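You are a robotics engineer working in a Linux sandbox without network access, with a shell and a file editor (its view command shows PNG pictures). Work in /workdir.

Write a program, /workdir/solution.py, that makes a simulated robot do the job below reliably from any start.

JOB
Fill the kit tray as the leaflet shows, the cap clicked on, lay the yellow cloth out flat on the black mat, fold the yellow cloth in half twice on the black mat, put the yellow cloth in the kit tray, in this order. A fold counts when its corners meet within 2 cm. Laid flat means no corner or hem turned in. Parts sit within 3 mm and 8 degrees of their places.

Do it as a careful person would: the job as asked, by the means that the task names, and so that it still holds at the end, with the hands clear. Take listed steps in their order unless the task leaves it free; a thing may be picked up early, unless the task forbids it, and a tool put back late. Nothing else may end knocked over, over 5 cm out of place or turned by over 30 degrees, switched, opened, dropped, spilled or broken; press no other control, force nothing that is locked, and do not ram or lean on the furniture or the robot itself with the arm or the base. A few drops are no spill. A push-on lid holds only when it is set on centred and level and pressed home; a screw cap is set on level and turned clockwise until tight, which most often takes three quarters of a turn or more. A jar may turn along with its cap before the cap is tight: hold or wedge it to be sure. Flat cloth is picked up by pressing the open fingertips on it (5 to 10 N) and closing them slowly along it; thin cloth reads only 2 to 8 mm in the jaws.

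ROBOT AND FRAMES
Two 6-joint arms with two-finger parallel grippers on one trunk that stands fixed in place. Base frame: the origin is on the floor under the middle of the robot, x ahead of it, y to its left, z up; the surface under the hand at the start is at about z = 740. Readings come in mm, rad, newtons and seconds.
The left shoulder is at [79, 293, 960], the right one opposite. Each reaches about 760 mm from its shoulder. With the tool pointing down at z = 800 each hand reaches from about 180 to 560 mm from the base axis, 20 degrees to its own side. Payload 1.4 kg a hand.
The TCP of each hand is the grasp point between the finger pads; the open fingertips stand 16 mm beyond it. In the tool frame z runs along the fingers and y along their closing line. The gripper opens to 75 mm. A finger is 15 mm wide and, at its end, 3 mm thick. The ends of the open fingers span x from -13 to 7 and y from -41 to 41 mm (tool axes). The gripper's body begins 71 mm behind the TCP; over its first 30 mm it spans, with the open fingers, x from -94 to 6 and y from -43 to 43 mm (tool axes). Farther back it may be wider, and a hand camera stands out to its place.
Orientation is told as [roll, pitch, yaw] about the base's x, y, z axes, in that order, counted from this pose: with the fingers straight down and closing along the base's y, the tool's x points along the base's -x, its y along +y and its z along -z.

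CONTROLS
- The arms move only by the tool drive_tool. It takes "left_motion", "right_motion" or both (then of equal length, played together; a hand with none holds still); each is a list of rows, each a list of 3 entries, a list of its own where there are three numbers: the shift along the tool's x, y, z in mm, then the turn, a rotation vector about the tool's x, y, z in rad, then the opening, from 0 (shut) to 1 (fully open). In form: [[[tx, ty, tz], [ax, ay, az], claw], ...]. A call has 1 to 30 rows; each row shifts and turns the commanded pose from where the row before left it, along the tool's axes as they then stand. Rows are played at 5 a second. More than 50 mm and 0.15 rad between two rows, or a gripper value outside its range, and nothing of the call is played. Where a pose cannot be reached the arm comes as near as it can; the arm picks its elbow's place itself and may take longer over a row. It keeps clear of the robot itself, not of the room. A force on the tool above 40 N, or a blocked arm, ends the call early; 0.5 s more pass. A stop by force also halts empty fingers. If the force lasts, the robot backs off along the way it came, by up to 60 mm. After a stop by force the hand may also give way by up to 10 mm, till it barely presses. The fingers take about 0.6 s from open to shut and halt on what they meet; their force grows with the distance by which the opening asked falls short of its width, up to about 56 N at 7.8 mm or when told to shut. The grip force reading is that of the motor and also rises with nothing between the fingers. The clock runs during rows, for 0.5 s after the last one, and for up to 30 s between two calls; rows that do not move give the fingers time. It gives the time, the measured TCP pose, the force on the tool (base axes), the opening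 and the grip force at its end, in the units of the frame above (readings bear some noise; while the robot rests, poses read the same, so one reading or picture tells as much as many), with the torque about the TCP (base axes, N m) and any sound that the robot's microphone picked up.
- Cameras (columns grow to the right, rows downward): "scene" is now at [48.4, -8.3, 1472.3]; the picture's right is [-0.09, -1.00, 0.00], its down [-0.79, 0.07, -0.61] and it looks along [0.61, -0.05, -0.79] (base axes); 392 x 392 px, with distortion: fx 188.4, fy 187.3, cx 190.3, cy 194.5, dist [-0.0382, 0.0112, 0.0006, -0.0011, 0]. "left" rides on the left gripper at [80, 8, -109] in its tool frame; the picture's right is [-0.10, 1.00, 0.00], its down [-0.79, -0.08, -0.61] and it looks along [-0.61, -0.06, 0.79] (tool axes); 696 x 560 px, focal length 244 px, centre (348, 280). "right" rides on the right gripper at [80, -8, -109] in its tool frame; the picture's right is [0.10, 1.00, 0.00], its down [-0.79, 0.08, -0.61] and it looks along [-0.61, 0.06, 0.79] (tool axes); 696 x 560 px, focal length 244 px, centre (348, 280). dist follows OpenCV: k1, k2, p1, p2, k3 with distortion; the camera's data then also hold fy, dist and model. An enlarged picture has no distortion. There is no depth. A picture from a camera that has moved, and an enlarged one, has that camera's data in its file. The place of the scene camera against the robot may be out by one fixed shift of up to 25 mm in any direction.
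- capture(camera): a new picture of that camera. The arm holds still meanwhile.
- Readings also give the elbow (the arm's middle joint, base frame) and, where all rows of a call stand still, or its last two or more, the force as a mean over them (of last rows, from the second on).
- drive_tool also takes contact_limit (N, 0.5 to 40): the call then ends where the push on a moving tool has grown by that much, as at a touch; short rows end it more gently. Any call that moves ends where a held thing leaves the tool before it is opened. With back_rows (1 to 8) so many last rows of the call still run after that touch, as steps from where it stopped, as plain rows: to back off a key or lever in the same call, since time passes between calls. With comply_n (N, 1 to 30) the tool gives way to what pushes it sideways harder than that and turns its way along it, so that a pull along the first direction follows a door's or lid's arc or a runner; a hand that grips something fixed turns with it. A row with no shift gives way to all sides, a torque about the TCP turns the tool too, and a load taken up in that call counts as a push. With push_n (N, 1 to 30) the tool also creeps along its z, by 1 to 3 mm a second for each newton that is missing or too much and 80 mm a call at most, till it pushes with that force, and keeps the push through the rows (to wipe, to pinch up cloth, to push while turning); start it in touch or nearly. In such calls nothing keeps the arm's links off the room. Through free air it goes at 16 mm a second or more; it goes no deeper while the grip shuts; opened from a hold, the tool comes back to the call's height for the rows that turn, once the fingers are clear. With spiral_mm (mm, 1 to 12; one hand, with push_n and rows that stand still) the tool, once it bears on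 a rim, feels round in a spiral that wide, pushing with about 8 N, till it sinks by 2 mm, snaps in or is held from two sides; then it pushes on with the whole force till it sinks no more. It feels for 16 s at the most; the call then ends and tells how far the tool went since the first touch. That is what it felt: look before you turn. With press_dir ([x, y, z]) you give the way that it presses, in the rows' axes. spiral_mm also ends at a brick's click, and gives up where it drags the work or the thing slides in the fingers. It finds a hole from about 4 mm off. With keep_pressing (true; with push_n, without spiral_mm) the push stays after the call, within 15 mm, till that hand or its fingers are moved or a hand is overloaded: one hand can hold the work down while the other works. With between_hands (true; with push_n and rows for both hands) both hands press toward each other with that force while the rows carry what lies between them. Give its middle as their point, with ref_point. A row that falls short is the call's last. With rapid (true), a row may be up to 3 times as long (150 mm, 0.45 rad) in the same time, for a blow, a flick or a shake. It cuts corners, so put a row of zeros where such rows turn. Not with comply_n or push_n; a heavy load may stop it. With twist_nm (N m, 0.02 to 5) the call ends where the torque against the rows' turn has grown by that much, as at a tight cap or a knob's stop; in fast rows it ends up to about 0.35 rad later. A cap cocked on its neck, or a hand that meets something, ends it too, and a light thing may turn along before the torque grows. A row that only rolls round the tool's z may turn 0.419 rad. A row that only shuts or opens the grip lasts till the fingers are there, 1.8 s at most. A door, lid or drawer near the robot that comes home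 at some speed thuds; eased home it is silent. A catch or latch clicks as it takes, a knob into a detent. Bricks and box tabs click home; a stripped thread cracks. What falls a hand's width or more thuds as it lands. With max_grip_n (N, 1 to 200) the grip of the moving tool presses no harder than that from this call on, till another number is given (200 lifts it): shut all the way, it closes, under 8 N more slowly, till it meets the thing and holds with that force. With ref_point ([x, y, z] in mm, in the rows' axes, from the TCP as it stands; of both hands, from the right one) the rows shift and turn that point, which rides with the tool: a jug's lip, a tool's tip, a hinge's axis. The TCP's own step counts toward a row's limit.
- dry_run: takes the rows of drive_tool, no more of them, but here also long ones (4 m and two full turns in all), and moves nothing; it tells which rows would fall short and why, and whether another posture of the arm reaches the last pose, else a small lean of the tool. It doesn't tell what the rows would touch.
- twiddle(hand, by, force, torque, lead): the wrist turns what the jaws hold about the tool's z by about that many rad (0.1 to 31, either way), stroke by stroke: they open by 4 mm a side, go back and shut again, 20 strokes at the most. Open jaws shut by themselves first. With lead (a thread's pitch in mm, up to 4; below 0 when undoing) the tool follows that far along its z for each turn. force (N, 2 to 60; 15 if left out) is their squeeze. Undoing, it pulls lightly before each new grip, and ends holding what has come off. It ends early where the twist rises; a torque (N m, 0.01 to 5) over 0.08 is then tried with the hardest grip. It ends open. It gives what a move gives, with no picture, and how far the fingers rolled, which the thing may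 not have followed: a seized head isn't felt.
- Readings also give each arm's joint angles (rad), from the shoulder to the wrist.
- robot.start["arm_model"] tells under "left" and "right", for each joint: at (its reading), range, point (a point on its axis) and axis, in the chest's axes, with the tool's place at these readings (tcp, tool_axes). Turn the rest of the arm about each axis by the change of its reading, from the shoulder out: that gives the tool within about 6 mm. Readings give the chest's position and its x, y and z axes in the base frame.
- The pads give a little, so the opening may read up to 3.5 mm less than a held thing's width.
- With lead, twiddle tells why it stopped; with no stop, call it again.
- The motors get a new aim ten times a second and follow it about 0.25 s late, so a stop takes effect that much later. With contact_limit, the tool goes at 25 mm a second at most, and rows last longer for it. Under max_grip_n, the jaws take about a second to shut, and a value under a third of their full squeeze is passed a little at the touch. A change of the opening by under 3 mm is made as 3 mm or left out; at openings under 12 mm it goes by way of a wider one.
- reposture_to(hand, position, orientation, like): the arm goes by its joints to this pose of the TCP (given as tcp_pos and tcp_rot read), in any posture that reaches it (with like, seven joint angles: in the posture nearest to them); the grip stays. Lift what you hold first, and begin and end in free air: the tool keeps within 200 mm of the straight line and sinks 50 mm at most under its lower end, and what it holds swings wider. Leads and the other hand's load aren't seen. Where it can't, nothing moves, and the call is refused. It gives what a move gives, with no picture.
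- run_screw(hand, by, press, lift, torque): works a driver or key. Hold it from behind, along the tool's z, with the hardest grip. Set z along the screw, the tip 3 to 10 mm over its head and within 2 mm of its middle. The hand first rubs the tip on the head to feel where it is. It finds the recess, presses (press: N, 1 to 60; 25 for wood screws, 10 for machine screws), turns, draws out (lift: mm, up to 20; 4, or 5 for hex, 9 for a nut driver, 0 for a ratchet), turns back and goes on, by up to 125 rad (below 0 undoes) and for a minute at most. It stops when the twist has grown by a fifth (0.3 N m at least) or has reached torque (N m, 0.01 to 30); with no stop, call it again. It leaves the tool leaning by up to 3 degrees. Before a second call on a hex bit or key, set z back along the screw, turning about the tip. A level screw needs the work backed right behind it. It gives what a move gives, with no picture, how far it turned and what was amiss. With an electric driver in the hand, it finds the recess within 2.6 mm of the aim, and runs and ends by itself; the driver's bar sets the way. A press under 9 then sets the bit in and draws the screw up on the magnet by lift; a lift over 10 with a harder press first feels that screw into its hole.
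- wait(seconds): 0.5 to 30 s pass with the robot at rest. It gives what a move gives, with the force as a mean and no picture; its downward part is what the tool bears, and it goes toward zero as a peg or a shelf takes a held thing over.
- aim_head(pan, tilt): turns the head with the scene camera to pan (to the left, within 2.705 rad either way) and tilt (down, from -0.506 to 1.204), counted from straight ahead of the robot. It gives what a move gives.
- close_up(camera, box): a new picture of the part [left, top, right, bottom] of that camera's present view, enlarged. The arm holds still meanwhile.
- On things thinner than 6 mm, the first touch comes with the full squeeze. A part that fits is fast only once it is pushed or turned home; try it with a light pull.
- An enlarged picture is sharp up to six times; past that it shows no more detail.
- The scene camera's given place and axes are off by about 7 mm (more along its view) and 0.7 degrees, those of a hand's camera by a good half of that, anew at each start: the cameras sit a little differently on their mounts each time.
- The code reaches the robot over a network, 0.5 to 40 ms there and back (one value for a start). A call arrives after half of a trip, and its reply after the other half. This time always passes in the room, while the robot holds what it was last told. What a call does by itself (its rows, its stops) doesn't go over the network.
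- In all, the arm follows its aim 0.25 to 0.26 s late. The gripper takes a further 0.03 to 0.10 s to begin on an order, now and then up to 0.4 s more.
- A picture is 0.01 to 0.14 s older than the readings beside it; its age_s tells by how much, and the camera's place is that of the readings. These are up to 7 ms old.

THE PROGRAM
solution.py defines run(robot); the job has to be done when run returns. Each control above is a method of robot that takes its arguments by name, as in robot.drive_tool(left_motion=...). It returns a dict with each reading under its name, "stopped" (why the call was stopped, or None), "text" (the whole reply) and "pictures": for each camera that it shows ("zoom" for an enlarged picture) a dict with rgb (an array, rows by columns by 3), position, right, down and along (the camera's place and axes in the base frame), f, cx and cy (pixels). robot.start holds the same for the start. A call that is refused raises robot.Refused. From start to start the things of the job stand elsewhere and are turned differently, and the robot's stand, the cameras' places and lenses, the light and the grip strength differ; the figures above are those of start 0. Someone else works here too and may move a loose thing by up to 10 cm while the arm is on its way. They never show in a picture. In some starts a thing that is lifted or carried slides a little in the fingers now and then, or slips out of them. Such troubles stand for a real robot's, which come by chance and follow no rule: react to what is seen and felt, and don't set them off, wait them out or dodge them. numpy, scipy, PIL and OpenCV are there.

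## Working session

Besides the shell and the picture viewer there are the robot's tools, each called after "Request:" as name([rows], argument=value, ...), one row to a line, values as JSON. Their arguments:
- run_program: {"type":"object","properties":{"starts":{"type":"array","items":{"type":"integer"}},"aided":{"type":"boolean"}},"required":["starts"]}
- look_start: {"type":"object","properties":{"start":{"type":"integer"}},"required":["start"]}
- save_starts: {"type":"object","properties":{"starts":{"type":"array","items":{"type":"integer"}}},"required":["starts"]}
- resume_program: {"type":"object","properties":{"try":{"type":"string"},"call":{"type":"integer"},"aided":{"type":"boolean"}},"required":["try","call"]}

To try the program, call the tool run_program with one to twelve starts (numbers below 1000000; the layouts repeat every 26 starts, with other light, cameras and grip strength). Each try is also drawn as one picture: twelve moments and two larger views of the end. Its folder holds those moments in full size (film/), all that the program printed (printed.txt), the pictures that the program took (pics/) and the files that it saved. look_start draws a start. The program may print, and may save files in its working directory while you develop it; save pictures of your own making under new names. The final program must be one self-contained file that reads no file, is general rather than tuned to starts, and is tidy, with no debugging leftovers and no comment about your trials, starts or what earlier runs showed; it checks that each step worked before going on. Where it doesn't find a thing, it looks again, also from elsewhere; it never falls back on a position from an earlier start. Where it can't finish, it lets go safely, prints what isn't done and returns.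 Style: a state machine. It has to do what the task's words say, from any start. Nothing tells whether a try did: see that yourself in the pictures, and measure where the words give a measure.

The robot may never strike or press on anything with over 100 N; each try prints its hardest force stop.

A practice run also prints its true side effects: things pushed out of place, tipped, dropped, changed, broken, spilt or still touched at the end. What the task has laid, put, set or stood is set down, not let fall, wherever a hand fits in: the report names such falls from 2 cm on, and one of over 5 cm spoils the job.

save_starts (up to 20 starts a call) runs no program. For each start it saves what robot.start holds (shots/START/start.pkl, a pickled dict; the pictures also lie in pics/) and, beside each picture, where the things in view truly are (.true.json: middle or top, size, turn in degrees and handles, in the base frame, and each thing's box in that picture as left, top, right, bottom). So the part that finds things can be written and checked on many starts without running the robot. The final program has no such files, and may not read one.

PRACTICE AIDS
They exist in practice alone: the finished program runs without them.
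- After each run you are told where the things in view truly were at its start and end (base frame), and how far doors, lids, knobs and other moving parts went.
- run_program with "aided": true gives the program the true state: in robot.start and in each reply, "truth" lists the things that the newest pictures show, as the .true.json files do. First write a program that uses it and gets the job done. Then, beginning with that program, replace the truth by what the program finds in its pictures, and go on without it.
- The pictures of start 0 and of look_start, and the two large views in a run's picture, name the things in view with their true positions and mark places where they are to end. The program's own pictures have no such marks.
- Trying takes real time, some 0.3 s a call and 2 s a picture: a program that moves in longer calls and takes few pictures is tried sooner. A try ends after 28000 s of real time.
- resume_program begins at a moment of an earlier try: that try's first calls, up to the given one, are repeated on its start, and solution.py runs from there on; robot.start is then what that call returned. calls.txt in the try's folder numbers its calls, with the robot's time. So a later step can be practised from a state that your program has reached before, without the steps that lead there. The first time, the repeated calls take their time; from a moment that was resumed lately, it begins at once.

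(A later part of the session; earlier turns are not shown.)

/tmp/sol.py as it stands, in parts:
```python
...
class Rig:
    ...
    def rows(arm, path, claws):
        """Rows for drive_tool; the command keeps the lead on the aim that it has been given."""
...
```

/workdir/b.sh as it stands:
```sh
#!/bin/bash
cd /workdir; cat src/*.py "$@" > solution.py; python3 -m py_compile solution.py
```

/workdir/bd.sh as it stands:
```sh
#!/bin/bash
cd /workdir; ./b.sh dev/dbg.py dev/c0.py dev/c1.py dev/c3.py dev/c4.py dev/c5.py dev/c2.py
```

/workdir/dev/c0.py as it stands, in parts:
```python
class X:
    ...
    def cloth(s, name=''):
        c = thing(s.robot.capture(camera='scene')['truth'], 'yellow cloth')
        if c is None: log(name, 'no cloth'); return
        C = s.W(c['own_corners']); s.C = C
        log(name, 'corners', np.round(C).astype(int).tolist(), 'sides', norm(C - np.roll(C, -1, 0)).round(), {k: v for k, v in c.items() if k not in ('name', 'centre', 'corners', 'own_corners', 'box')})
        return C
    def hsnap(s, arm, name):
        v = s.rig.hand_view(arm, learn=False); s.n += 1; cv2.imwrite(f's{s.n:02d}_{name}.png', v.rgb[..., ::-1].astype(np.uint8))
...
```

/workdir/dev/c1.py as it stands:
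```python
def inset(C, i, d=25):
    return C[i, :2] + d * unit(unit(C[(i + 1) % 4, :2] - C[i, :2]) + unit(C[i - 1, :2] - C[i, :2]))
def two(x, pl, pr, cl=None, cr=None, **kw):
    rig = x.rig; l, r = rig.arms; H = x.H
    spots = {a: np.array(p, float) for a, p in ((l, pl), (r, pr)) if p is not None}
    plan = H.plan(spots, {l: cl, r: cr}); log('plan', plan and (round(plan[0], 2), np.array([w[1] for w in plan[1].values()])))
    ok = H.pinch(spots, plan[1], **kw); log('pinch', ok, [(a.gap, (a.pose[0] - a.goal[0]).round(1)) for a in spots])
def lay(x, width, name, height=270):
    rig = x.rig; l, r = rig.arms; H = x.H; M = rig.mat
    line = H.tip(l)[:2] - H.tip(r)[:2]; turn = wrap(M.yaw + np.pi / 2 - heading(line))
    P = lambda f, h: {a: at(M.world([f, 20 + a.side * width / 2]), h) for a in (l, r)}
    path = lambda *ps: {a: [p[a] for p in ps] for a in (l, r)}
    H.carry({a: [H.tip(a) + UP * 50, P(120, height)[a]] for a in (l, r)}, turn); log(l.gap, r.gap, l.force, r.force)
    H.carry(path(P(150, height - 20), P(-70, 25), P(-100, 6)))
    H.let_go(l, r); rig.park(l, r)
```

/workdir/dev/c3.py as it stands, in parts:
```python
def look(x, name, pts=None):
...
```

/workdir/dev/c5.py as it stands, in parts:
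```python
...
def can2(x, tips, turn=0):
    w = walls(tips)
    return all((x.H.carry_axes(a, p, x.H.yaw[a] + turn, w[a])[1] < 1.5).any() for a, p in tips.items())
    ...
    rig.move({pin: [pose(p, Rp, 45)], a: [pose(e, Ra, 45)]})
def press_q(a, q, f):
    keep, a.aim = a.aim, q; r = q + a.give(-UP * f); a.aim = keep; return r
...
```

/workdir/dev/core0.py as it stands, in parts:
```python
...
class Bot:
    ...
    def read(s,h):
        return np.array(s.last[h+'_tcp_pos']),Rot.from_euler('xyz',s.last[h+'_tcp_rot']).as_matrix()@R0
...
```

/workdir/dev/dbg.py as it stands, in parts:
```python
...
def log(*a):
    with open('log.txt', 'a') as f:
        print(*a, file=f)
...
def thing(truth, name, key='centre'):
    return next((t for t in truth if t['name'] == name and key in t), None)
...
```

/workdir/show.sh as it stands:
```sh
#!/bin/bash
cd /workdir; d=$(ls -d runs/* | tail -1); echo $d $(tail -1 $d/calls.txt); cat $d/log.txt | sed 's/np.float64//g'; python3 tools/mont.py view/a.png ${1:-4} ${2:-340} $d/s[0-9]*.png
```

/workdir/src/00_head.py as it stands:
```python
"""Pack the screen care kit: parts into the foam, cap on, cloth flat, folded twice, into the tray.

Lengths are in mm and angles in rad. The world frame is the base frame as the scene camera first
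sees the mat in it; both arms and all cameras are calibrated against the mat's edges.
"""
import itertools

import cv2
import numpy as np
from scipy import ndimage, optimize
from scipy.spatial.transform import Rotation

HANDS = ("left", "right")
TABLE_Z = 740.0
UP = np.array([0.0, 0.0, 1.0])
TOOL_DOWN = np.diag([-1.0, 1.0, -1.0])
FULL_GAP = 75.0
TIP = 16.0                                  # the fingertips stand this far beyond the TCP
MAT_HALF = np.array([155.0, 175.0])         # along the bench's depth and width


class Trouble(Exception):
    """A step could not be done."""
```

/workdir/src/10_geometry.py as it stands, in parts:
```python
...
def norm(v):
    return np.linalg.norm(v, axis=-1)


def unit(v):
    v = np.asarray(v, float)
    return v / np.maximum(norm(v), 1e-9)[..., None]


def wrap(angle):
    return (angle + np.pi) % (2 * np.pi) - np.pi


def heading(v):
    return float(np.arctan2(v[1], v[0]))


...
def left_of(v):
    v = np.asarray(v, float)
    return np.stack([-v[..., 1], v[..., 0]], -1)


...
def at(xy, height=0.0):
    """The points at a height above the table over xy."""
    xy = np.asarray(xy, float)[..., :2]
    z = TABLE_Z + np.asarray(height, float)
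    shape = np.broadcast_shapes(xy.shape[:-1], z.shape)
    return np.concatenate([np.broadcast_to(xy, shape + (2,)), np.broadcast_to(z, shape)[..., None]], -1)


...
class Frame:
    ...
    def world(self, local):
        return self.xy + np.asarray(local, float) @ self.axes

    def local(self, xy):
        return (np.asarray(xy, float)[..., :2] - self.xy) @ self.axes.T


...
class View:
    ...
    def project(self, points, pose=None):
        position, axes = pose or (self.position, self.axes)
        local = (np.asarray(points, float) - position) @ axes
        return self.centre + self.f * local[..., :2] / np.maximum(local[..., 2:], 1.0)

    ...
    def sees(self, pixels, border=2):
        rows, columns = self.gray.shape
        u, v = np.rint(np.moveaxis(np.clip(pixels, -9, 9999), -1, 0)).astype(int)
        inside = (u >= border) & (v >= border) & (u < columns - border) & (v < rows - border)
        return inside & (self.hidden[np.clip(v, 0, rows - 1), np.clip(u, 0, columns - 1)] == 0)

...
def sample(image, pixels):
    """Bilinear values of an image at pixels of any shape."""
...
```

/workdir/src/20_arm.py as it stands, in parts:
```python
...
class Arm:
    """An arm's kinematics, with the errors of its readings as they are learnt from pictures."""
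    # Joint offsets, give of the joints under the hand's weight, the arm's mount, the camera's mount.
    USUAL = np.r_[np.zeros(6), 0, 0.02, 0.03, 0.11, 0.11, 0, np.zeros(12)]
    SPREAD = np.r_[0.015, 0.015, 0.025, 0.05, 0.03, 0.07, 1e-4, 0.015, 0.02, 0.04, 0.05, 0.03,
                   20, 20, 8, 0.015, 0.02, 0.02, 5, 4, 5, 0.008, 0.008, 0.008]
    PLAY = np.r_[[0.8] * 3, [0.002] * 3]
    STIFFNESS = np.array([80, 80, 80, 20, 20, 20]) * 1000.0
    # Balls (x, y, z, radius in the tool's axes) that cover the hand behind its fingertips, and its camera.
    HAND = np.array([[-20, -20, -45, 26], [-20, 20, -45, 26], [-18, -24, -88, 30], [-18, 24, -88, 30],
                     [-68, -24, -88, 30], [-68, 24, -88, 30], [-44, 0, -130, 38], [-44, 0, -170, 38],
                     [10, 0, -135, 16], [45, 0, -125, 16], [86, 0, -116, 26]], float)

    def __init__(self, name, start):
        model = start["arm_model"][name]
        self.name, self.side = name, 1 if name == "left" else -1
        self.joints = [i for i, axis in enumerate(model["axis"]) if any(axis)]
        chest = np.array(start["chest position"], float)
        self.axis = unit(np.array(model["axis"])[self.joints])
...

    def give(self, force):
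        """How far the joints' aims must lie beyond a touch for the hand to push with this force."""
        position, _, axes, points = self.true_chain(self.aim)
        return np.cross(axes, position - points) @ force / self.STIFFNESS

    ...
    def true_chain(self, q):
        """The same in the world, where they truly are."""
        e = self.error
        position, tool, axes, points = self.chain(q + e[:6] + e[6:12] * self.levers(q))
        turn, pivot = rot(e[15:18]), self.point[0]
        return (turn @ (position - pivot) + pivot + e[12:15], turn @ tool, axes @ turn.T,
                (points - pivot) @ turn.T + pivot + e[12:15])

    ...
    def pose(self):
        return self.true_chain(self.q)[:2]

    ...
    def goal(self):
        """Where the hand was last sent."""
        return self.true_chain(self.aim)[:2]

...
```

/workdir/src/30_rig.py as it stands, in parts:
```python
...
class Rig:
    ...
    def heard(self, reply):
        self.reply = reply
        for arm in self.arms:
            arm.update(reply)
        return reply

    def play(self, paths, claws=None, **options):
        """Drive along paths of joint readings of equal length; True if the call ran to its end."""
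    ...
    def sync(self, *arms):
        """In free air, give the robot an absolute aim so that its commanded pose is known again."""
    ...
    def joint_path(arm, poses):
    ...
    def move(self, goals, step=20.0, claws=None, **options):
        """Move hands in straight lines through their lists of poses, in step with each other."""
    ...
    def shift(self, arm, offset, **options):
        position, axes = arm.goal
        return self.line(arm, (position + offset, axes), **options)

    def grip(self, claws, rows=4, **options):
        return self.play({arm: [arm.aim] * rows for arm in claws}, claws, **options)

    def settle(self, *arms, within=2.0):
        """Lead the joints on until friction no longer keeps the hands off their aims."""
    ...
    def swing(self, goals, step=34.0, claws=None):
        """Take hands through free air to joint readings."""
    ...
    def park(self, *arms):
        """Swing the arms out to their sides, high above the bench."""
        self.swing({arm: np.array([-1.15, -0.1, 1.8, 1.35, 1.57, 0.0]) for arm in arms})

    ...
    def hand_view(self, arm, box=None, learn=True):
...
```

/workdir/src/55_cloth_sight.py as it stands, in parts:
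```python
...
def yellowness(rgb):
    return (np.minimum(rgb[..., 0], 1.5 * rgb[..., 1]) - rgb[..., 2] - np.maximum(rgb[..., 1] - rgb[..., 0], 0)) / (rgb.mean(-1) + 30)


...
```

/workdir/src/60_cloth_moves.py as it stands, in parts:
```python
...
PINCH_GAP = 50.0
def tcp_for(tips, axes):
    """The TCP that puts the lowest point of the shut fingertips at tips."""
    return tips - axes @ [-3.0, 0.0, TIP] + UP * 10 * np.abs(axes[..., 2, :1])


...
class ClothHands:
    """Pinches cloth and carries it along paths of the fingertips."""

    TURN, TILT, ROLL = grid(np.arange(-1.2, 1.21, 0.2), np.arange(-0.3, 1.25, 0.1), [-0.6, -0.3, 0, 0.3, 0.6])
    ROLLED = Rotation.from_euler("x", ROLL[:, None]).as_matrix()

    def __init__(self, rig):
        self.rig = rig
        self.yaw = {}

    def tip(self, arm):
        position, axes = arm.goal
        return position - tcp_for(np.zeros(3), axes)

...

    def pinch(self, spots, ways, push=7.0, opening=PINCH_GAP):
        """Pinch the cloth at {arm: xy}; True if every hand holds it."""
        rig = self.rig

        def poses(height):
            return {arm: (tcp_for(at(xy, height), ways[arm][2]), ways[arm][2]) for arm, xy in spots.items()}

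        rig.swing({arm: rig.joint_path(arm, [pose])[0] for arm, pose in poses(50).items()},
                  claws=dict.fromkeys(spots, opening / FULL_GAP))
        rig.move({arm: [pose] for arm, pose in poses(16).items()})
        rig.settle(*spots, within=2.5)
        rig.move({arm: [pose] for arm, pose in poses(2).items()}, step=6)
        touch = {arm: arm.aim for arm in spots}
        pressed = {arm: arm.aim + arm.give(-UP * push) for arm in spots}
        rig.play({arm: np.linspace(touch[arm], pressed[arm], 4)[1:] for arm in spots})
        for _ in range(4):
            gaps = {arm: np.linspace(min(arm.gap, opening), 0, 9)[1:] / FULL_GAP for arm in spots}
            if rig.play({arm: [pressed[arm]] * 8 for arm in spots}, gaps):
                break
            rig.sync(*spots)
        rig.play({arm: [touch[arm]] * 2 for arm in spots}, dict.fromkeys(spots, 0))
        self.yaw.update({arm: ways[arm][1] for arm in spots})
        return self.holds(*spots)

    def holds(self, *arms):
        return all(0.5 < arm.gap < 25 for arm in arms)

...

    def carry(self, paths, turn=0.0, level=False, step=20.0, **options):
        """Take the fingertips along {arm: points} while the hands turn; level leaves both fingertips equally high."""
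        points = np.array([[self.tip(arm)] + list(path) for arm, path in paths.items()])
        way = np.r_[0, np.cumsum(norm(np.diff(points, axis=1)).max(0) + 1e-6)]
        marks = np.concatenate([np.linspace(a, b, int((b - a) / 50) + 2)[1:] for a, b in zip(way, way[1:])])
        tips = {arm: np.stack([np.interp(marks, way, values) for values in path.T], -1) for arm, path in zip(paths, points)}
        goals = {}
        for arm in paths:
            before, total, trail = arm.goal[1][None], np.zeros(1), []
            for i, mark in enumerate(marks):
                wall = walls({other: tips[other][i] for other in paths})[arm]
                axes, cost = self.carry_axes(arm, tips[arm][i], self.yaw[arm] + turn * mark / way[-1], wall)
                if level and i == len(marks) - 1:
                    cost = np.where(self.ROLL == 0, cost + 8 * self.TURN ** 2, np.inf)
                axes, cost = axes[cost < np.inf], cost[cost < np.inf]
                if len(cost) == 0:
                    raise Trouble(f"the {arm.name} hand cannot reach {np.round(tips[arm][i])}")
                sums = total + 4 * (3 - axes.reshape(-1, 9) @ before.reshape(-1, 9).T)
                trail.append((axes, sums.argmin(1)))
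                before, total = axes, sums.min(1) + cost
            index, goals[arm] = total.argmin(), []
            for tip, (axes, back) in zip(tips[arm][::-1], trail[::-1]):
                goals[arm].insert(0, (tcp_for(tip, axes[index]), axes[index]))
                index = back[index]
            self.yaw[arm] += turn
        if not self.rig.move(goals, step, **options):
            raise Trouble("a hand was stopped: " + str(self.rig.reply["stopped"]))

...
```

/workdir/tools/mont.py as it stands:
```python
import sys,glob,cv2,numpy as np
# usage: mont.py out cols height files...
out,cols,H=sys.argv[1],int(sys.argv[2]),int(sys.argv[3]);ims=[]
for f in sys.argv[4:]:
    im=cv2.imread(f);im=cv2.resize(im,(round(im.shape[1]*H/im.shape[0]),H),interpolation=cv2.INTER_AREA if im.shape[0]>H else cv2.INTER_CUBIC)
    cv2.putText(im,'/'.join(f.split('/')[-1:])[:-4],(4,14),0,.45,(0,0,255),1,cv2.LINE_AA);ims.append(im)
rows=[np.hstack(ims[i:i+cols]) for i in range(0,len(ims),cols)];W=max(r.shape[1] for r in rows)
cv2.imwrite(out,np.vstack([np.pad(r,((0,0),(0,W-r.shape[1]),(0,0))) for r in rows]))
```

View /workdir/view/a.png

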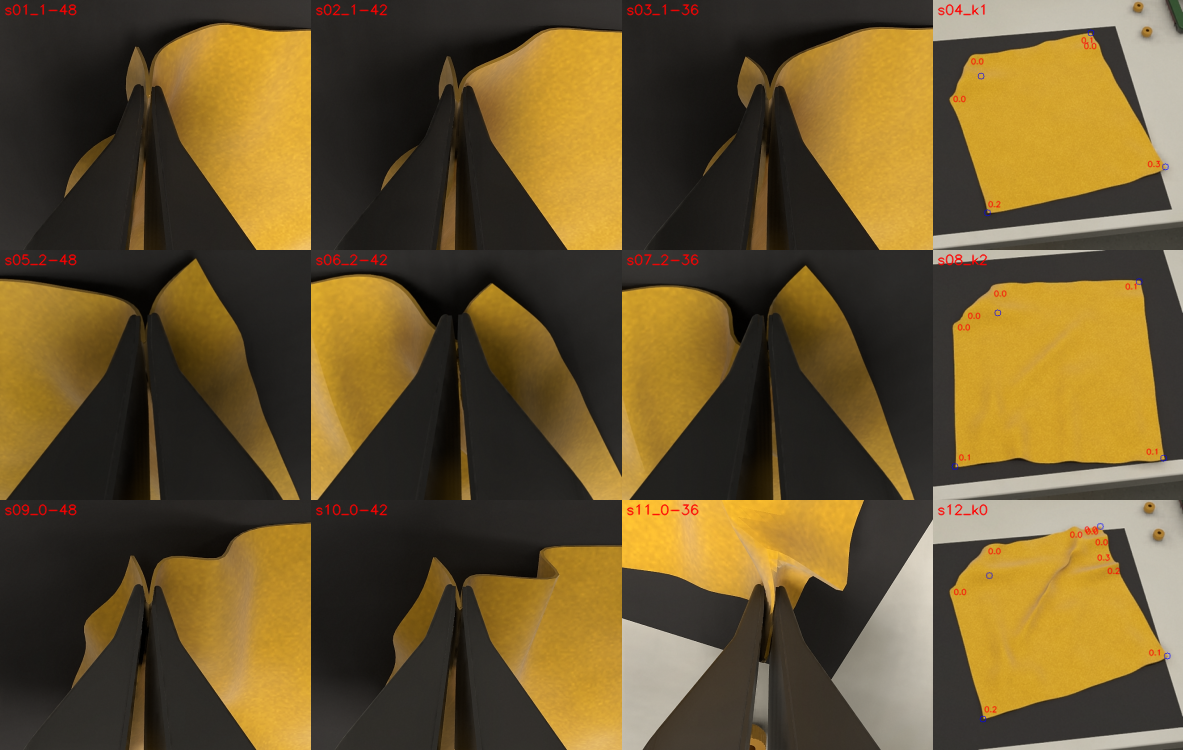

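```bash
cd /workdir; python3 - <<'P'
s=open('src/60_cloth_moves.py').read()
old=s[s.index('    def pinch(self'):s.index('    def holds(self')]
new='''    def slide(self, strokes, push, gaps=None, rows=7):
        """Press the fingertips on the bench and draw them along {arm: (from, to)} while the jaws go through gaps."""
        paths = {}
        for arm, (start, end) in strokes.items():
            axes = arm.goal[1] if arm not in self.axes else self.axes[arm]
            touches = self.rig.joint_path(arm, [(tcp_for(at(xy, 2), axes), axes) for xy in np.linspace(start, end, rows + 1)])
            paths[arm] = [q + arm.give(q, -UP * push) for q in touches]
        claws = None if gaps is None else dict.fromkeys(strokes, np.linspace(*gaps, rows + 1) / FULL_GAP)
        return self.rig.play(paths, claws)

    def hover(self, spots, height, **options):
        self.rig.move({arm: [(tcp_for(at(xy, height), self.axes[arm]), self.axes[arm])] for arm, xy in spots.items()}, **options)

    def pinch(self, spots, ways, push=6.0, opening=PINCH_GAP, inward=None):
        """Pinch the cloth at {arm: xy}, keeping still the finger that lies inward; True if every hand holds it."""
        rig = self.rig
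        self.axes = {arm: ways[arm][2] for arm in spots}
        self.yaw = {arm: ways[arm][1] for arm in spots}
        rig.swing({arm: rig.joint_path(arm, [(tcp_for(at(xy, 50), self.axes[arm]), self.axes[arm])])[0]
                   for arm, xy in spots.items()}, claws=dict.fromkeys(spots, opening / FULL_GAP))
        self.hover(spots, 16)
        rig.settle(*spots, within=2.5)
        self.hover(spots, 2, step=6)
        self.slide({arm: (xy, xy) for arm, xy in spots.items()}, push, rows=2)
        ends = dict(spots)
        for arm in inward or ():
            line = self.axes[arm][:2, 1]
            ends[arm] = spots[arm] + line * np.sign(line @ inward[arm]) * opening / 2
        if not self.slide({arm: (spots[arm], ends[arm]) for arm in spots}, push, (opening, 0)):
            rig.sync(*spots)
            self.slide({arm: (ends[arm], ends[arm]) for arm in spots}, push, (0, 0), 4)
        self.hover(ends, 8, claws=dict.fromkeys(spots, 0))
        return self.holds(*spots)

    def spread(self, outward, opening=PINCH_GAP):
        """Let go by undoing the pinch: press on the cloth and draw the outer fingers along {arm: outward}."""
        self.axes = {arm: arm.goal[1] for arm in outward}
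        spots = {arm: self.tip(arm)[:2] for arm in outward}
        ends = {}
        for arm, axes in self.axes.items():
            ends[arm] = spots[arm] + axes[:2, 1] * np.sign(axes[:2, 1] @ outward[arm]) * (opening / 2 + 5)
        self.hover(spots, 2, step=6)
        self.slide({arm: (xy, xy) for arm, xy in spots.items()}, 4, rows=2)
        self.slide({arm: (spots[arm], ends[arm]) for arm in spots}, 4, (0, opening + 8))
        self.hover(ends, 4)
        self.hover(ends, 50)

'''
s=s.replace(old,new).replace("        self.yaw = {}\n","        self.yaw, self.axes = {}, {}\n").replace("axes = arm.goal[1] if arm not in self.axes else self.axes[arm]","axes = self.axes[arm]")
s=s.replace("def carry(self, paths, turn=0.0, level=False, step=20.0, **options):","def carry(self, paths, turn=0.0, level=False, trail=None, step=20.0, **options):")
s=s.replace("before, total, trail = arm.goal[1][None]","before, total, steps = arm.goal[1][None]").replace("trail.append((axes","steps.append((axes").replace("trail[::-1]","steps[::-1]")
s=s.replace('''                if level and i == len(marks) - 1:
                    cost = np.where(self.ROLL == 0, cost + 8 * self.TURN ** 2, np.inf)
''','''                if level and i == len(marks) - 1:
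                    cost = np.where(self.ROLL == 0, cost + 8 * self.TURN ** 2, np.inf)
                if trail is not None:
                    cost = cost + (2 + 8 * (i == len(marks) - 1)) * (1 - axes[:, :2, 2] @ trail + (axes[:, :2, 1] @ left_of(trail)) ** 2)
''')
s=s.replace("np.arange(-0.3, 1.25, 0.1), [-0.6, -0.3, 0, 0.3, 0.6])","np.arange(-0.3, 1.25, 0.1), np.arange(-4, 5) * 0.22)")
open('src/60_cloth_moves.py','w').write(s)
s=open('src/20_arm.py').read()
s=s.replace('''    def give(self, force):
        """How far the joints' aims must lie beyond a touch for the hand to push with this force."""
        position, _, axes, points = self.true_chain(self.aim)''','''    def give(self, q, force):
        """How far the joints' aims must lie beyond a touch at q for the hand to push with this force."""
        position, _, axes, points = self.true_chain(q)''')
open('src/20_arm.py','w').write(s)
P
sed -i 's/def press_q(a, q, f):/def press_q(a, q, f):\n    return q + a.give(q, -UP * f)/' dev/c5.py
python3 - <<'P'
import pickle,sys
sys.path.insert(0,'/workdir')
exec(open('/workdir/src/00_head.py').read()+open('/workdir/src/10_geometry.py').read()+open('/workdir/src/20_arm.py').read())
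st=pickle.load(open('/workdir/shots/14/start.pkl','rb'))
a=Arm('left',st);print(a.wrist,a.lengths,(a.point-a.rest[0])@a.rest[1],a.limits)
P
```

```text
[-4.40097052e+01  8.10494029e-03 -1.66351163e+02] [264.03420233 252.22248116  73.91858222] [[ 2.90357971e+02  1.13948955e+02  4.56816598e+01]
 [ 2.71143478e+02  1.07569509e+02  4.89335360e+00]
 [ 1.94106392e+02  8.30279849e+01 -2.46457121e+02]
 [-4.41513008e+01  4.98314849e-01 -2.40267984e+02]
 [-8.12829886e+01 -1.29002418e+01 -1.66351163e+02]
 [-4.40097052e+01  8.10494029e-03 -1.30966888e+02]] [[-2.58309  3.01942]
 [-1.53589  2.05949]
 [ 0.03491  3.05433]
 [-1.53589  1.53589]
 [ 0.03491  3.10669]
 [-2.05949  2.05949]]
```

```bash
cd /workdir; sed -i 's/\[-44, 0, -170, 38\],/[-44, 0, -170, 38], [-44, 0, -225, 40],/' src/20_arm.py
cat >> dev/c5.py <<'E'
def corner_pinch(x, A, B, centre, opening=42, so=8, edge=10):
    rig = x.rig; l, r = rig.arms; H = x.H; e = unit(A[:2] - B[:2]); n = left_of(e); n = n * np.sign(n @ (centre - A[:2]))
    inward = {l: -e, r: e}; spots = {a: c[:2] + inward[a] * (so + opening / 2) + n * edge for a, c in ((l, A), (r, B))}
    plan = H.plan({a: spots[a] + inward[a] * opening / 2 for a in spots}, inward); log('plan', plan and (round(plan[0], 2), np.array([w[1] for w in plan[1].values()])))
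    ok = H.pinch(spots, plan[1], 6, opening, inward); log('pinch', ok, l.gap, r.gap, 'span', norm(H.tip(l) - H.tip(r)).round()); return ok
def shake(x, d, n=3, amp=50):
    rig = x.rig; rows = {}
    for a in rig.arms:
        v = (d * amp) @ a.command[1]; rows[a.name + '_motion'] = [[(v * k).tolist(), [0, 0, 0], 0] for k in [1] + [-2, 2] * n + [-1]]
    rep = rig.heard(x.robot.drive_tool(rapid=True, **rows)); log('shake', rep['stopped'], [a.gap for a in rig.arms])
def lay4(x, width, sense, shift=0, height=300, opening=42, stop=115, shaking=None):
    rig = x.rig; l, r = rig.arms; H = x.H; M = rig.mat
    line = H.tip(l)[:2] - H.tip(r)[:2]; turn = wrap(M.yaw + np.pi / 2 - heading(line))
    P = lambda f, h: {a: at(M.world([f * sense, shift + a.side * width / 2]), h) for a in (l, r)}
    path = lambda *ps: {a: [p[a] for p in ps] for a in (l, r)}
    start = next(f for f in range(-220, 100, 10) if min(p[0] for p in P(f, 0).values()) > 225 and all(can2(x, P(f, h), turn) for h in (height, height - 80)))
    H.carry({a: [H.tip(a) + UP * 50, P(0, height)[a]] for a in (l, r)}, turn); x.cloth('  hang')
    if shaking is not None:
        for d in shaking: shake(x, np.array(d, float)); x.cloth('  shaken')
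    H.carry(path(P(start, height), P(start + 10, 240), P(stop - 50, 40), P(stop, 15)), level=True); log('start', start); x.cloth('  laid')
    H.spread({a: M.axes[1] * a.side for a in (l, r)}, opening); rig.park(l, r)
def fold1(x, C, opening=44, end=0):
    rig = x.rig; l, r = rig.arms; H = x.H; M = rig.mat
    L = M.local(C); near = np.argsort(L[:, 0])[:2]; order = np.argsort(L[:, 1]); ml, mr = C[order[2:], :2].mean(0), C[order[:2], :2].mean(0); e = unit(ml - mr); n = -left_of(e)
    spots = {l: ml - e * 12, r: mr + e * 12}
    plan = H.plan(spots, {l: n, r: n}); log('plan', plan and (round(plan[0], 2), np.array([w[1] for w in plan[1].values()])))
    ok = H.pinch(spots, plan[1], 6, opening); log('pinch', ok, l.gap, r.gap)
    if not ok: return
    width = norm(spots[l] - spots[r]) - 2; turn = wrap(M.yaw + np.pi / 2 - heading(e))
    P = lambda f, h: {a: at(M.world([f, a.side * width / 2]), h) for a in (l, r)}
    path = lambda *ps: {a: [p[a] for p in ps] for a in (l, r)}
    H.carry({a: [H.tip(a) + UP * 130, P(end + 170, 140)[a]] for a in (l, r)}, turn); x.cloth('  hang'); x.hsnap(l, 'hang')
    H.carry(path(P(end + 150, 105), P(end + 50, 30), P(end, 6)), trail=M.axes[0]); x.cloth('  laid'); log([a.goal[1].round(2) for a in (l, r)]); x.hsnap(l, 'laid')
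    rig.grip({l: .2, r: .2}, 3)
    rig.move({a: [(a.goal[0] - a.goal[1][:, 2] * 25, a.goal[1]), (a.goal[0] - a.goal[1][:, 2] * 25 + UP * 50, a.goal[1])] for a in (l, r)}, step=10); rig.park(l, r)
E
cat > dev/c2.py <<'E'
@guard
def run(robot):
    x = X(robot, '/workdir/runs/009_start14/state.pkl'); rig = x.rig; l, r = rig.arms; H = x.H; M = rig.mat
    C = x.cloth()
    if not corner_pinch(x, C[2], C[1], C[:, :2].mean(0)): return
    lay4(x, norm(H.tip(l) - H.tip(r)), -1, shaking=[(0, 0, 1), (1, 0, 0)])
    o, cs, C = look(x, 'sq'); log(x.robot.n)
E
./bd.sh
```

```text
(no output)
```

Request:
resume_program(try="runs/038_start14", call=261, aided=true)

```text
start 14: the program ran to its end; ended at 470 s after 10 calls; force stops 0; side effects: care cloth is still touched; picture: runs/040_start14/film.png
truly, at the start (base frame, mm): screen spray middle [640.0, -219.0, 784.0], turned -47.0 degrees; dust brush middle [585.0, -173.0, 776.0], turned 101.0 degrees; swab tube middle [591.0, -88.0, 773.0], turned 122.0 degrees; spray cap middle [489.0, -113.0, 753.0], turned 57.0 degrees; yellow cloth middle [362.0, 198.0, 759.0], its own corners [[320.0, 298.0, 741.0], [368.0, 220.0, 741.0], [449.0, 172.0, 757.0], [278.0, 156.0, 741.0]], 30% lying open; black mat top [422.0, -135.0, 740.0], turned -90.0 degrees; kit tray top [545.0, 154.0, 744.0], turned -90.0 degrees; kit tray middle [545.0, 185.0, 755.0], turned -90.0 degrees; thumb nut middle [555.0, -355.0, 745.0], turned -90.0 degrees; thumb nut middle [607.0, -355.0, 745.0], turned -90.0 degrees; face plate middle [635.0, -470.0, 755.0], turned -90.0 degrees; panel rest middle [635.0, -470.0, 746.0], turned -90.0 degrees
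truly, at the end (base frame, mm): screen spray middle [370.0, -478.0, 784.0], turned -85.0 degrees; yellow cloth middle [441.0, -132.0, 743.0], its own corners [[564.0, -258.0, 741.0], [315.0, -220.0, 741.0], [318.0, -24.0, 746.0], [517.0, -67.0, 741.0]], 85% lying open; black mat top [422.0, -135.0, 740.0], turned -90.0 degrees; kit tray middle [552.0, 193.0, 755.0], turned -89.0 degrees; panel rest middle [635.0, -470.0, 746.0], turned -90.0 degrees; face plate middle [635.0, -470.0, 755.0], turned -90.0 degrees
```

```bash
cd /workdir; ./show.sh 4 392
```

```text
runs/040_start14 271 469.6 s drive_tool
 corners [[562, -233, 741], [316, -229, 757], [322, 15, 748], [515, -45, 741]] sides [247. 244. 202. 194.] {'top_z': 760.0, 'lies_open': 0.9}
plan ((0.28), array([-0.19, -0.08]))
pinch False 0.0 2.4 span 144.0[ WARN:0@0.007] global loadsave.cpp:275 findDecoder imread_('runs/040_start14/s[0-9]*.png'): can't open/read file: check file path/integrity
Traceback (most recent call last):
  File "/workdir/tools/mont.py", line 5, in <module>
    im=cv2.imread(f);im=cv2.resize(im,(round(im.shape[1]*H/im.shape[0]),H),interpolation=cv2.INTER_AREA if im.shape[0]>H else cv2.INTER_CUBIC)
                                             ^^^^^^^^
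AttributeError: 'NoneType' object has no attribute 'shape'
```

```bash
cd /workdir; sed -i 's#python3 tools/mont.py#ls $d/s[0-9]*.png >/dev/null 2>\&1 \&\& python3 tools/mont.py#' show.sh; cut -c1-500 runs/040_start14/spy.txt | sed 's/[a-z]* joints allow a turn[^]]*]//g' | tail -7
```

```text
4 457.1 reposture_to {'hand': 'right', 'position': [150.89994313083912, -503.7997937389774, 1007.2995560388955], 'orientation': [0.0020006520282008777, -0.0940026661543163, -1.1449994623898978], 'like': [-1.151434925179134, -0.09953300406342855, 0.0, 1.7988157537984957, 1.3483066349958437, 1.5682859229943404, -0.006505485333542428]}   []
5 463.3 drive_tool {'left_motion': 28, 'right_motion': 28}   |  [[321.5, -42.5, 807.7], 41.7, [-0.5, 1.6, 1.4], [323.0, -221.6, 803.6], 42.4, [0.1, -0.6, 1.6]]
6 464.2 drive_tool {'left_motion': 2, 'right_motion': 2}   |  [[320.7, -42.4, 772.5], 41.7, [-0.8, -0.3, 2.3], [322.2, -222.3, 770.1], 42.4, [-1.7, -0.1, 2.4]]
7 465.4 drive_tool {'left_motion': 3, 'right_motion': 3}   |  [[321.0, -43.1, 760.4], 41.8, [0.3, 0.5, 4.1], [321.8, -222.2, 757.1], 42.4, [-0.1, 0.5, 3.0]]
8 466.5 drive_tool {'left_motion': 3, 'right_motion': 3}   |  [[320.2, -42.3, 759.6], 41.7, [-1.0, 0.0, 8.2], [321.7, -222.3, 756.7], 42.4, [1.4, 0.3, 8.3]]
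9 468.7 drive_tool {'left_motion': 8, 'right_motion': 8}   |  [[319.3, -49.4, 759.2], 0.0, [-1.0, 5.3, 8.4], [320.9, -209.7, 756.9], 2.4, [-3.7, -3.9, 7.4]]
10 469.6 drive_tool {'left_motion': 2, 'right_motion': 2}   |  [[317.4, -58.3, 763.9], 0.0, [4.1, -2.7, -2.6], [323.2, -204.1, 762.4], 2.4, [0.1, -0.1, -1.6]]
```

```bash
cd /workdir; python3 - <<'P'
s=open('src/55_cloth_sight.py').read()
s+='''

def pinch_spot(view, near, outward, line, opening):
    """The place farthest out along outward, round near, where both open fingertips land on the cloth, or None."""
    steps = np.arange(-100, 101.0)
    cells = near + np.stack(np.meshgrid(steps, steps, indexing="ij"), -1)
    pixels = view.project(at(cells, 2))
    cloth = (sample(yellowness(view.rgb), pixels) > 0.6) & view.sees(pixels)
    depth = ndimage.distance_transform_edt(ndimage.binary_closing(cloth, iterations=2))
    firm = np.min([ndimage.shift(depth, line * share * opening, order=1) for share in (-0.5, 0, 0.5)], 0) >= 9
    firm &= norm(cells - near) < 65
    return cells[firm][(cells[firm] @ outward).argmax()] if firm.any() else None
'''
open('src/55_cloth_sight.py','w').write(s)
s=open('src/60_cloth_moves.py').read()
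old=s[s.index('    def slide(self'):s.index('    def spread(self')]
new='''    def pose(self, arm, xy, height):
        return tcp_for(at(xy, height), self.axes[arm]), self.axes[arm]

    def slide(self, strokes, push, gaps=None, rows=7, others=None):
        """Press the fingertips on the bench and draw them along {arm: (from, to)} while the jaws go through gaps."""
        paths = dict(others or {})
        for arm, (start, end) in strokes.items():
            touches = self.rig.joint_path(arm, [self.pose(arm, xy, 2) for xy in np.linspace(start, end, rows + 1)])
            paths[arm] = [q + arm.give(q, -UP * push) for q in touches]
        claws = None if gaps is None else dict.fromkeys(strokes, np.linspace(*gaps, rows + 1) / FULL_GAP)
        return self.rig.play(paths, claws)

    def hover(self, spots, height, **options):
        self.rig.move({arm: [self.pose(arm, xy, height)] for arm, xy in spots.items()}, **options)

    def approach(self, spots, ways, opening):
        for arm in spots:
            self.yaw[arm], self.axes[arm] = ways[arm][1:3]
        self.rig.swing({arm: self.rig.joint_path(arm, [self.pose(arm, xy, 60)])[0] for arm, xy in spots.items()},
                       claws=dict.fromkeys(spots, opening / FULL_GAP))

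    def pinch(self, spots, opening, push=6.0, yielding=None):
        """Pinch the cloth at {arm: xy}, while a hand that holds it already gives slack; True if all hold it."""
        rig, still = self.rig, {arm: (xy, xy) for arm, xy in spots.items()}
        self.hover(spots, 16, claws=dict.fromkeys(spots, opening / FULL_GAP))
        rig.settle(*spots, within=2.5)
        self.hover(spots, 2, step=6)
        self.slide(still, push, rows=2)
        others = {}
        if yielding is not None:
            start = self.tip(yielding)[:2]
            slack = unit(next(iter(spots.values())) - start) * opening / 2
            others[yielding] = rig.joint_path(yielding, [self.pose(yielding, start + slack * min(i / 5, 1), 8) for i in range(1, 9)])
        if not self.slide(still, push, (opening, 0), others=others):
            rig.sync(*spots)
            self.slide(still, push, (0, 0), 4)
        self.hover(spots, 8, claws=dict.fromkeys(spots, 0))
        return self.holds(*spots)

    def take(self, arm, near, outward, opening=42.0, yielding=None):
        """With the hand hovering near it, pinch the point of the cloth that juts outward; True if it holds."""
        for attempt in range(3):
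            view = self.rig.hand_view(arm, learn=False)
            spot = pinch_spot(view, near, outward, unit(self.axes[arm][:2, 1]), opening)
            if spot is None:
                return False
            self.hover({arm: spot}, 50, claws={arm: opening / FULL_GAP})
            if self.pinch({arm: spot}, opening, yielding=yielding):
                self.bite[arm] = opening
                return True
            opening, near, yielding = opening + 10, spot, None
            self.hover({arm: spot}, 60, claws={arm: opening / FULL_GAP})
        return False

'''
s=s.replace(old,new).replace("self.yaw, self.axes = {}, {}","self.yaw, self.axes, self.bite = {}, {}, {}")
open('src/60_cloth_moves.py','w').write(s)
P
cat >> dev/c5.py <<'E'
def corner_pinch(x, A, B, centre, opening=42):
    rig = x.rig; l, r = rig.arms; H = x.H; e = unit(A[:2] - B[:2]); n = left_of(e); n = n * np.sign(n @ (centre - A[:2]))
    inward = {l: -e, r: e}; spots = {a: c[:2] + inward[a] * (9 + opening / 2) + n * 9 for a, c in ((l, A), (r, B))}
    plan = H.plan(spots, inward); log('plan', plan and (round(plan[0], 2), np.array([w[1] for w in plan[1].values()])))
    H.approach(spots, plan[1], opening)
    ok = H.take(l, spots[l], unit(e - n), opening); log('  l', ok, l.gap, (H.tip(l)[:2] - spots[l]).round())
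    if not ok: return
    ok = H.take(r, spots[r] + e * 15, unit(-e - n), opening, l); log('  r', ok, r.gap, (H.tip(r)[:2] - spots[r]).round(), 'span', norm(H.tip(l) - H.tip(r)).round(), list(H.bite.values())); return ok
E
sed -i 's/ok = H.pinch(spots, plan\[1\], 6, opening); log/H.approach(spots, plan[1], opening); ok = H.pinch(spots, opening); log/' dev/c5.py
./bd.sh
```

```text
(no output)
```

Request:
resume_program(try="runs/038_start14", call=261, aided=true)

```text
start 14: the program ran to its end; ended at 487 s after 26 calls; force stops 0; side effects: care cloth is still touched; picture: runs/041_start14/film.png
truly, at the start (base frame, mm): screen spray middle [640.0, -219.0, 784.0], turned -47.0 degrees; dust brush middle [585.0, -173.0, 776.0], turned 101.0 degrees; swab tube middle [591.0, -88.0, 773.0], turned 122.0 degrees; spray cap middle [489.0, -113.0, 753.0], turned 57.0 degrees; yellow cloth middle [362.0, 198.0, 759.0], its own corners [[320.0, 298.0, 741.0], [368.0, 220.0, 741.0], [449.0, 172.0, 757.0], [278.0, 156.0, 741.0]], 30% lying open; black mat top [422.0, -135.0, 740.0], turned -90.0 degrees; kit tray top [545.0, 154.0, 744.0], turned -90.0 degrees; kit tray middle [545.0, 185.0, 755.0], turned -90.0 degrees; thumb nut middle [555.0, -355.0, 745.0], turned -90.0 degrees; thumb nut middle [607.0, -355.0, 745.0], turned -90.0 degrees; face plate middle [635.0, -470.0, 755.0], turned -90.0 degrees; panel rest middle [635.0, -470.0, 746.0], turned -90.0 degrees
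truly, at the end (base frame, mm): screen spray middle [370.0, -478.0, 784.0], turned -85.0 degrees; dust brush middle [298.0, -479.0, 776.0], turned 49.0 degrees; yellow cloth middle [466.0, -150.0, 1002.0], its own corners [[434.0, -276.0, 915.0], [437.0, -213.0, 1069.0], [434.0, -53.0, 1045.0], [451.0, -68.0, 873.0]], 20% lying open; black mat top [422.0, -135.0, 740.0], turned -90.0 degrees; kit tray top [553.0, 162.0, 744.0], turned -89.0 degrees; thumb nut middle [555.0, -355.0, 745.0], turned -90.0 degrees; thumb nut middle [607.0, -355.0, 745.0], turned -90.0 degrees; thumb nut middle [659.0, -355.0, 745.0], turned -90.0 degrees
```

```bash
cd /workdir; ./show.sh 4 392
```

```text
runs/041_start14 287 486.8 s drive_tool
 corners [[562, -233, 741], [316, -229, 757], [322, 15, 748], [515, -45, 741]] sides [247. 244. 202. 194.] {'top_z': 760.0, 'lies_open': 0.9}
plan ((0.08), array([-0.06, -0.04]))
  l True 2.0 [2. 2.]
  r True 2.2 [0. 9.] span 156.0 [42, 42]
  hang corners [[429, -247, 860], [412, -192, 1019], [417, -32, 1022], [428, -28, 851]] sides [169. 160. 171. 219.] {'top_z': 1063.0, 'lies_open': 0.2}
shake None [2.0, 2.2]
  shaken corners [[408, -259, 923], [411, -192, 1074], [416, -31, 1041], [425, -65, 871]] sides [165. 164. 174. 202.] {'top_z': 1116.0, 'lies_open': 0.21}
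shake None [2.0, 2.2]
  shaken corners [[419, -242, 918], [429, -188, 1072], [416, -31, 1041], [432, -59, 869]] sides [163. 161. 175. 190.] {'top_z': 1115.0, 'lies_open': 0.2}
CRASH olution.py", line 1145, in run
    try: fn(robot)
         ~~^^^^^^^
  File "solution.py", line 1453, in run
    lay4(x, norm(H.tip(l) - H.tip(r)), -1, shaking=[(0, 0, 1), (1, 0, 0)])
    ~~~~^^^^^^^^^^^^^^^^^^^^^^^^^^^^^^^^^^^^^^^^^^^^^^^^^^^^^^^^^^^^^^^^^^
  File "solution.py", line 1424, in lay4
    H.carry(path(P(start, height), P(start + 10, 240), P(stop - 50, 40), P(stop, 15)), level=True); log('start', start); x.cloth('  laid')
    ~~~~~~~^^^^^^^^^^^^^^^^^^^^^^^^^^^^^^^^^^^^^^^^^^^^^^^^^^^^^^^^^^^^^^^^^^^^^^^^^^^^^^^^^^^^^^^
  File "solution.py", line 1097, in carry
    raise Trouble("a hand was stopped: " + str(self.rig.reply["stopped"]))
<run_path>.Trouble: a hand was stopped: None
```

```bash
cd /workdir; cat > dev/c2.py <<'E'
@guard
def run(robot):
    x = X(robot, '/workdir/runs/009_start14/state.pkl'); rig = x.rig; l, r = rig.arms; H = x.H; M = rig.mat
    C = x.cloth()
    if not corner_pinch(x, C[2], C[1], C[:, :2].mean(0)): return
    lay4(x, norm(H.tip(l) - H.tip(r)), -1)
    o, cs, C = look(x, 'sq'); log(x.robot.n)
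    C[3] = C[2] + C[0] - C[1]
    fold1(x, C)
    o, cs, C = look(x, 'f1'); log(x.robot.n)
E
./bd.sh
```

```text
(no output)
```

Request:
resume_program(try="runs/038_start14", call=261, aided=true)

```text
start 14: the program ran to its end; ended at 549 s after 54 calls; force stops 0; side effects: none; picture: runs/042_start14/film.png
truly, at the start (base frame, mm): screen spray middle [640.0, -219.0, 784.0], turned -47.0 degrees; dust brush middle [585.0, -173.0, 776.0], turned 101.0 degrees; swab tube middle [591.0, -88.0, 773.0], turned 122.0 degrees; spray cap middle [489.0, -113.0, 753.0], turned 57.0 degrees; yellow cloth middle [362.0, 198.0, 759.0], its own corners [[320.0, 298.0, 741.0], [368.0, 220.0, 741.0], [449.0, 172.0, 757.0], [278.0, 156.0, 741.0]], 30% lying open; black mat top [422.0, -135.0, 740.0], turned -90.0 degrees; kit tray top [545.0, 154.0, 744.0], turned -90.0 degrees; kit tray middle [545.0, 185.0, 755.0], turned -90.0 degrees; thumb nut middle [555.0, -355.0, 745.0], turned -90.0 degrees; thumb nut middle [607.0, -355.0, 745.0], turned -90.0 degrees; face plate middle [635.0, -470.0, 755.0], turned -90.0 degrees; panel rest middle [635.0, -470.0, 746.0], turned -90.0 degrees
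truly, at the end (base frame, mm): screen spray middle [370.0, -478.0, 784.0], turned -85.0 degrees; dust brush middle [298.0, -479.0, 776.0], turned 49.0 degrees; swab tube middle [359.0, -549.0, 773.0], turned 61.0 degrees; spray cap middle [300.0, -551.0, 753.0], turned -3.0 degrees; yellow cloth middle [471.0, -128.0, 744.0], its own corners [[528.0, -259.0, 741.0], [515.0, -238.0, 745.0], [521.0, 5.0, 742.0], [528.0, -30.0, 752.0]], 50% lying open; black mat top [422.0, -135.0, 740.0], turned -90.0 degrees; kit tray top [553.0, 162.0, 744.0], turned -89.0 degrees
```

```bash
cd /workdir; ./show.sh 4 330
```

```text
runs/042_start14 315 549.4 s capture
 corners [[562, -233, 741], [316, -229, 757], [322, 15, 748], [515, -45, 741]] sides [247. 244. 202. 194.] {'top_z': 760.0, 'lies_open': 0.9}
plan ((0.08), array([-0.06, -0.04]))
  l True 2.0 [2. 2.]
  r True 2.2 [1. 8.] span 157.0 [42, 42]
  hang corners [[419, -245, 863], [411, -191, 1022], [419, -33, 1024], [419, -30, 854]] sides [168. 158. 170. 215.] {'top_z': 1065.0, 'lies_open': 0.18}
start -220
  laid corners [[532, -258, 741], [294, -190, 741], [297, -21, 741], [538, -10, 752]] sides [248. 169. 242. 248.] {'top_z': 771.0, 'lies_open': 0.88}
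sq corners [[534, -257, 741], [295, -233, 741], [298, 15, 741], [540, -10, 752]] sides [240. 248. 244. 247.] {'top_z': 752.0, 'lies_open': 0.99}
  area 65185
33
plan ((0.47), array([-1.51, -1.51]))
pinch True 2.3 2.2
  hang corners [[597, -236, 770], [592, -224, 775], [584, 23, 783], [595, -14, 784]] sides [ 14. 247.  39. 222.] {'top_z': 895.0, 'lies_open': 0.13}
  laid corners [[527, -237, 741], [514, -215, 745], [516, 29, 741], [522, -6, 754]] sides [ 26. 244.  38. 231.] {'top_z': 771.0, 'lies_open': 0.49}
[array([[-0.07,  0.78,  0.62],
       [ 0.99,  0.12, -0.04],
       [-0.1 ,  0.61, -0.79]]), array([[-0.26,  0.78,  0.57],
       [ 0.96,  0.15,  0.24],
       [ 0.1 ,  0.61, -0.79]])]
f1 corners [[526, -236, 741], [513, -215, 745], [519, 28, 742], [526, -7, 752]] sides [ 25. 243.  37. 229.] {'top_z': 770.0, 'lies_open': 0.5}
  area 32619
54
```

View /workdir/view/a.png

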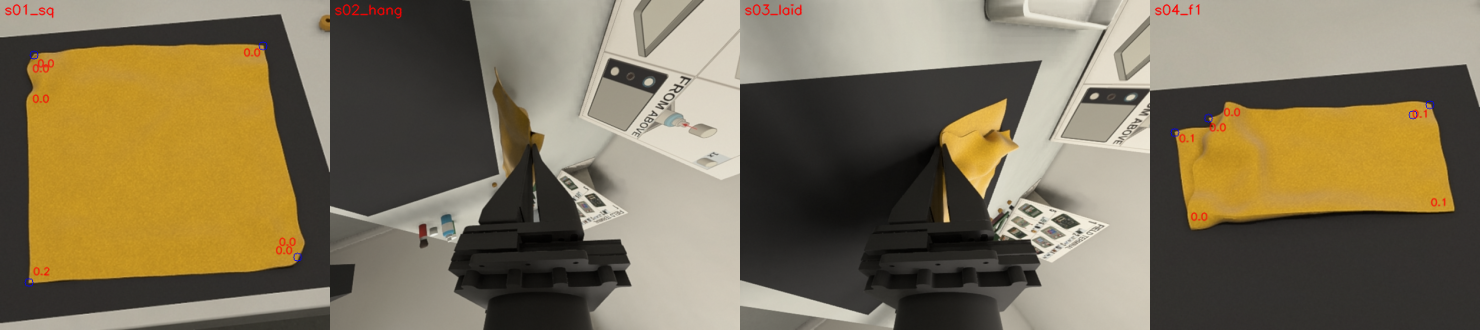

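```bash
cd /workdir; cat > dev/c2.py <<'E'
@guard
def run(robot):
    x = X(robot, '/workdir/runs/009_start14/state.pkl'); rig = x.rig; l, r = rig.arms; H = x.H; M = rig.mat
    corners = lambda: x.W(thing(robot.capture(camera='scene')['truth'], 'yellow cloth')['own_corners'])
    for back, opening, push in ((60, 50, 6), (60, 70, 12), (12, 50, 6), (12, 70, 12), (100, 50, 6), (100, 70, 12)):
        C = corners(); e = unit(C[2, :2] + C[3, :2] - C[0, :2] - C[1, :2]); p = C[:, :2].mean(0) + left_of(e) * back
        plan = H.plan({r: p}, {r: e}); H.approach({r: p}, plan[1], opening); H.pinch({r: p}, opening, push); g = r.gap
        H.hover({r: p}, 45); x.hsnap(r, f'{back}-{opening}'); log(back, opening, push, g, r.gap, corners().round().tolist())
        H.spread({r: -e}, opening)
    rig.park(r); o, cs, C = look(x, 'f1'); log(x.robot.n)
E
./bd.sh
```

```text
(no output)
```

Request:
resume_program(try="runs/042_start14", call=315, aided=true)

```text
start 14: the program ran to its end; ended at 684 s after 106 calls; force stops 0; side effects: none; picture: runs/043_start14/film.png
truly, at the start (base frame, mm): screen spray middle [640.0, -219.0, 784.0], turned -47.0 degrees; dust brush middle [585.0, -173.0, 776.0], turned 101.0 degrees; swab tube middle [591.0, -88.0, 773.0], turned 122.0 degrees; spray cap middle [489.0, -113.0, 753.0], turned 57.0 degrees; yellow cloth middle [362.0, 198.0, 759.0], its own corners [[320.0, 298.0, 741.0], [368.0, 220.0, 741.0], [449.0, 172.0, 757.0], [278.0, 156.0, 741.0]], 30% lying open; black mat top [422.0, -135.0, 740.0], turned -90.0 degrees; kit tray top [545.0, 154.0, 744.0], turned -90.0 degrees; kit tray middle [545.0, 185.0, 755.0], turned -90.0 degrees; thumb nut middle [555.0, -355.0, 745.0], turned -90.0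 degrees; thumb nut middle [607.0, -355.0, 745.0], turned -90.0 degrees; face plate middle [635.0, -470.0, 755.0], turned -90.0 degrees; panel rest middle [635.0, -470.0, 746.0], turned -90.0 degrees
truly, at the end (base frame, mm): screen spray middle [370.0, -478.0, 784.0], turned -85.0 degrees; dust brush middle [298.0, -479.0, 776.0], turned 49.0 degrees; swab tube middle [359.0, -549.0, 773.0], turned 61.0 degrees; spray cap middle [300.0, -551.0, 753.0], turned -3.0 degrees; yellow cloth middle [469.0, -311.0, 745.0], its own corners [[551.0, -417.0, 744.0], [538.0, -404.0, 748.0], [489.0, -166.0, 741.0], [501.0, -198.0, 752.0]], 49% lying open; black mat top [422.0, -135.0, 740.0], turned -90.0 degrees; kit tray top [553.0, 162.0, 744.0], turned -89.0 degrees
```

```bash
cd /workdir; ./show.sh 4 280
```

```text
runs/043_start14 421 683.8 s capture
60 50 6 2.1 2.1 [[531.0, -204.0, 743.0], [519.0, -189.0, 748.0], [520.0, 14.0, 741.0], [526.0, -25.0, 751.0]]
60 70 12 3.5 3.5 [[511.0, -207.0, 746.0], [502.0, -189.0, 750.0], [509.0, -21.0, 741.0], [516.0, -49.0, 749.0]]
12 50 6 2.2 2.2 [[548.0, -249.0, 747.0], [529.0, -241.0, 748.0], [512.0, -24.0, 743.0], [535.0, -80.0, 750.0]]
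12 70 12 4.0 4.0 [[552.0, -265.0, 747.0], [538.0, -252.0, 750.0], [531.0, -76.0, 742.0], [536.0, -120.0, 748.0]]
100 50 6 1.9 1.9 [[518.0, -332.0, 743.0], [509.0, -316.0, 746.0], [516.0, -107.0, 741.0], [515.0, -128.0, 750.0]]
100 70 12 3.1 3.1 [[518.0, -347.0, 742.0], [509.0, -331.0, 746.0], [469.0, -140.0, 741.0], [488.0, -167.0, 750.0]]
f1 corners [[549, -394, 744], [536, -381, 748], [487, -143, 741], [499, -175, 752]] sides [ 19. 243.  36. 225.] {'top_z': 766.0, 'lies_open': 0.49}
  area 30657
94
```

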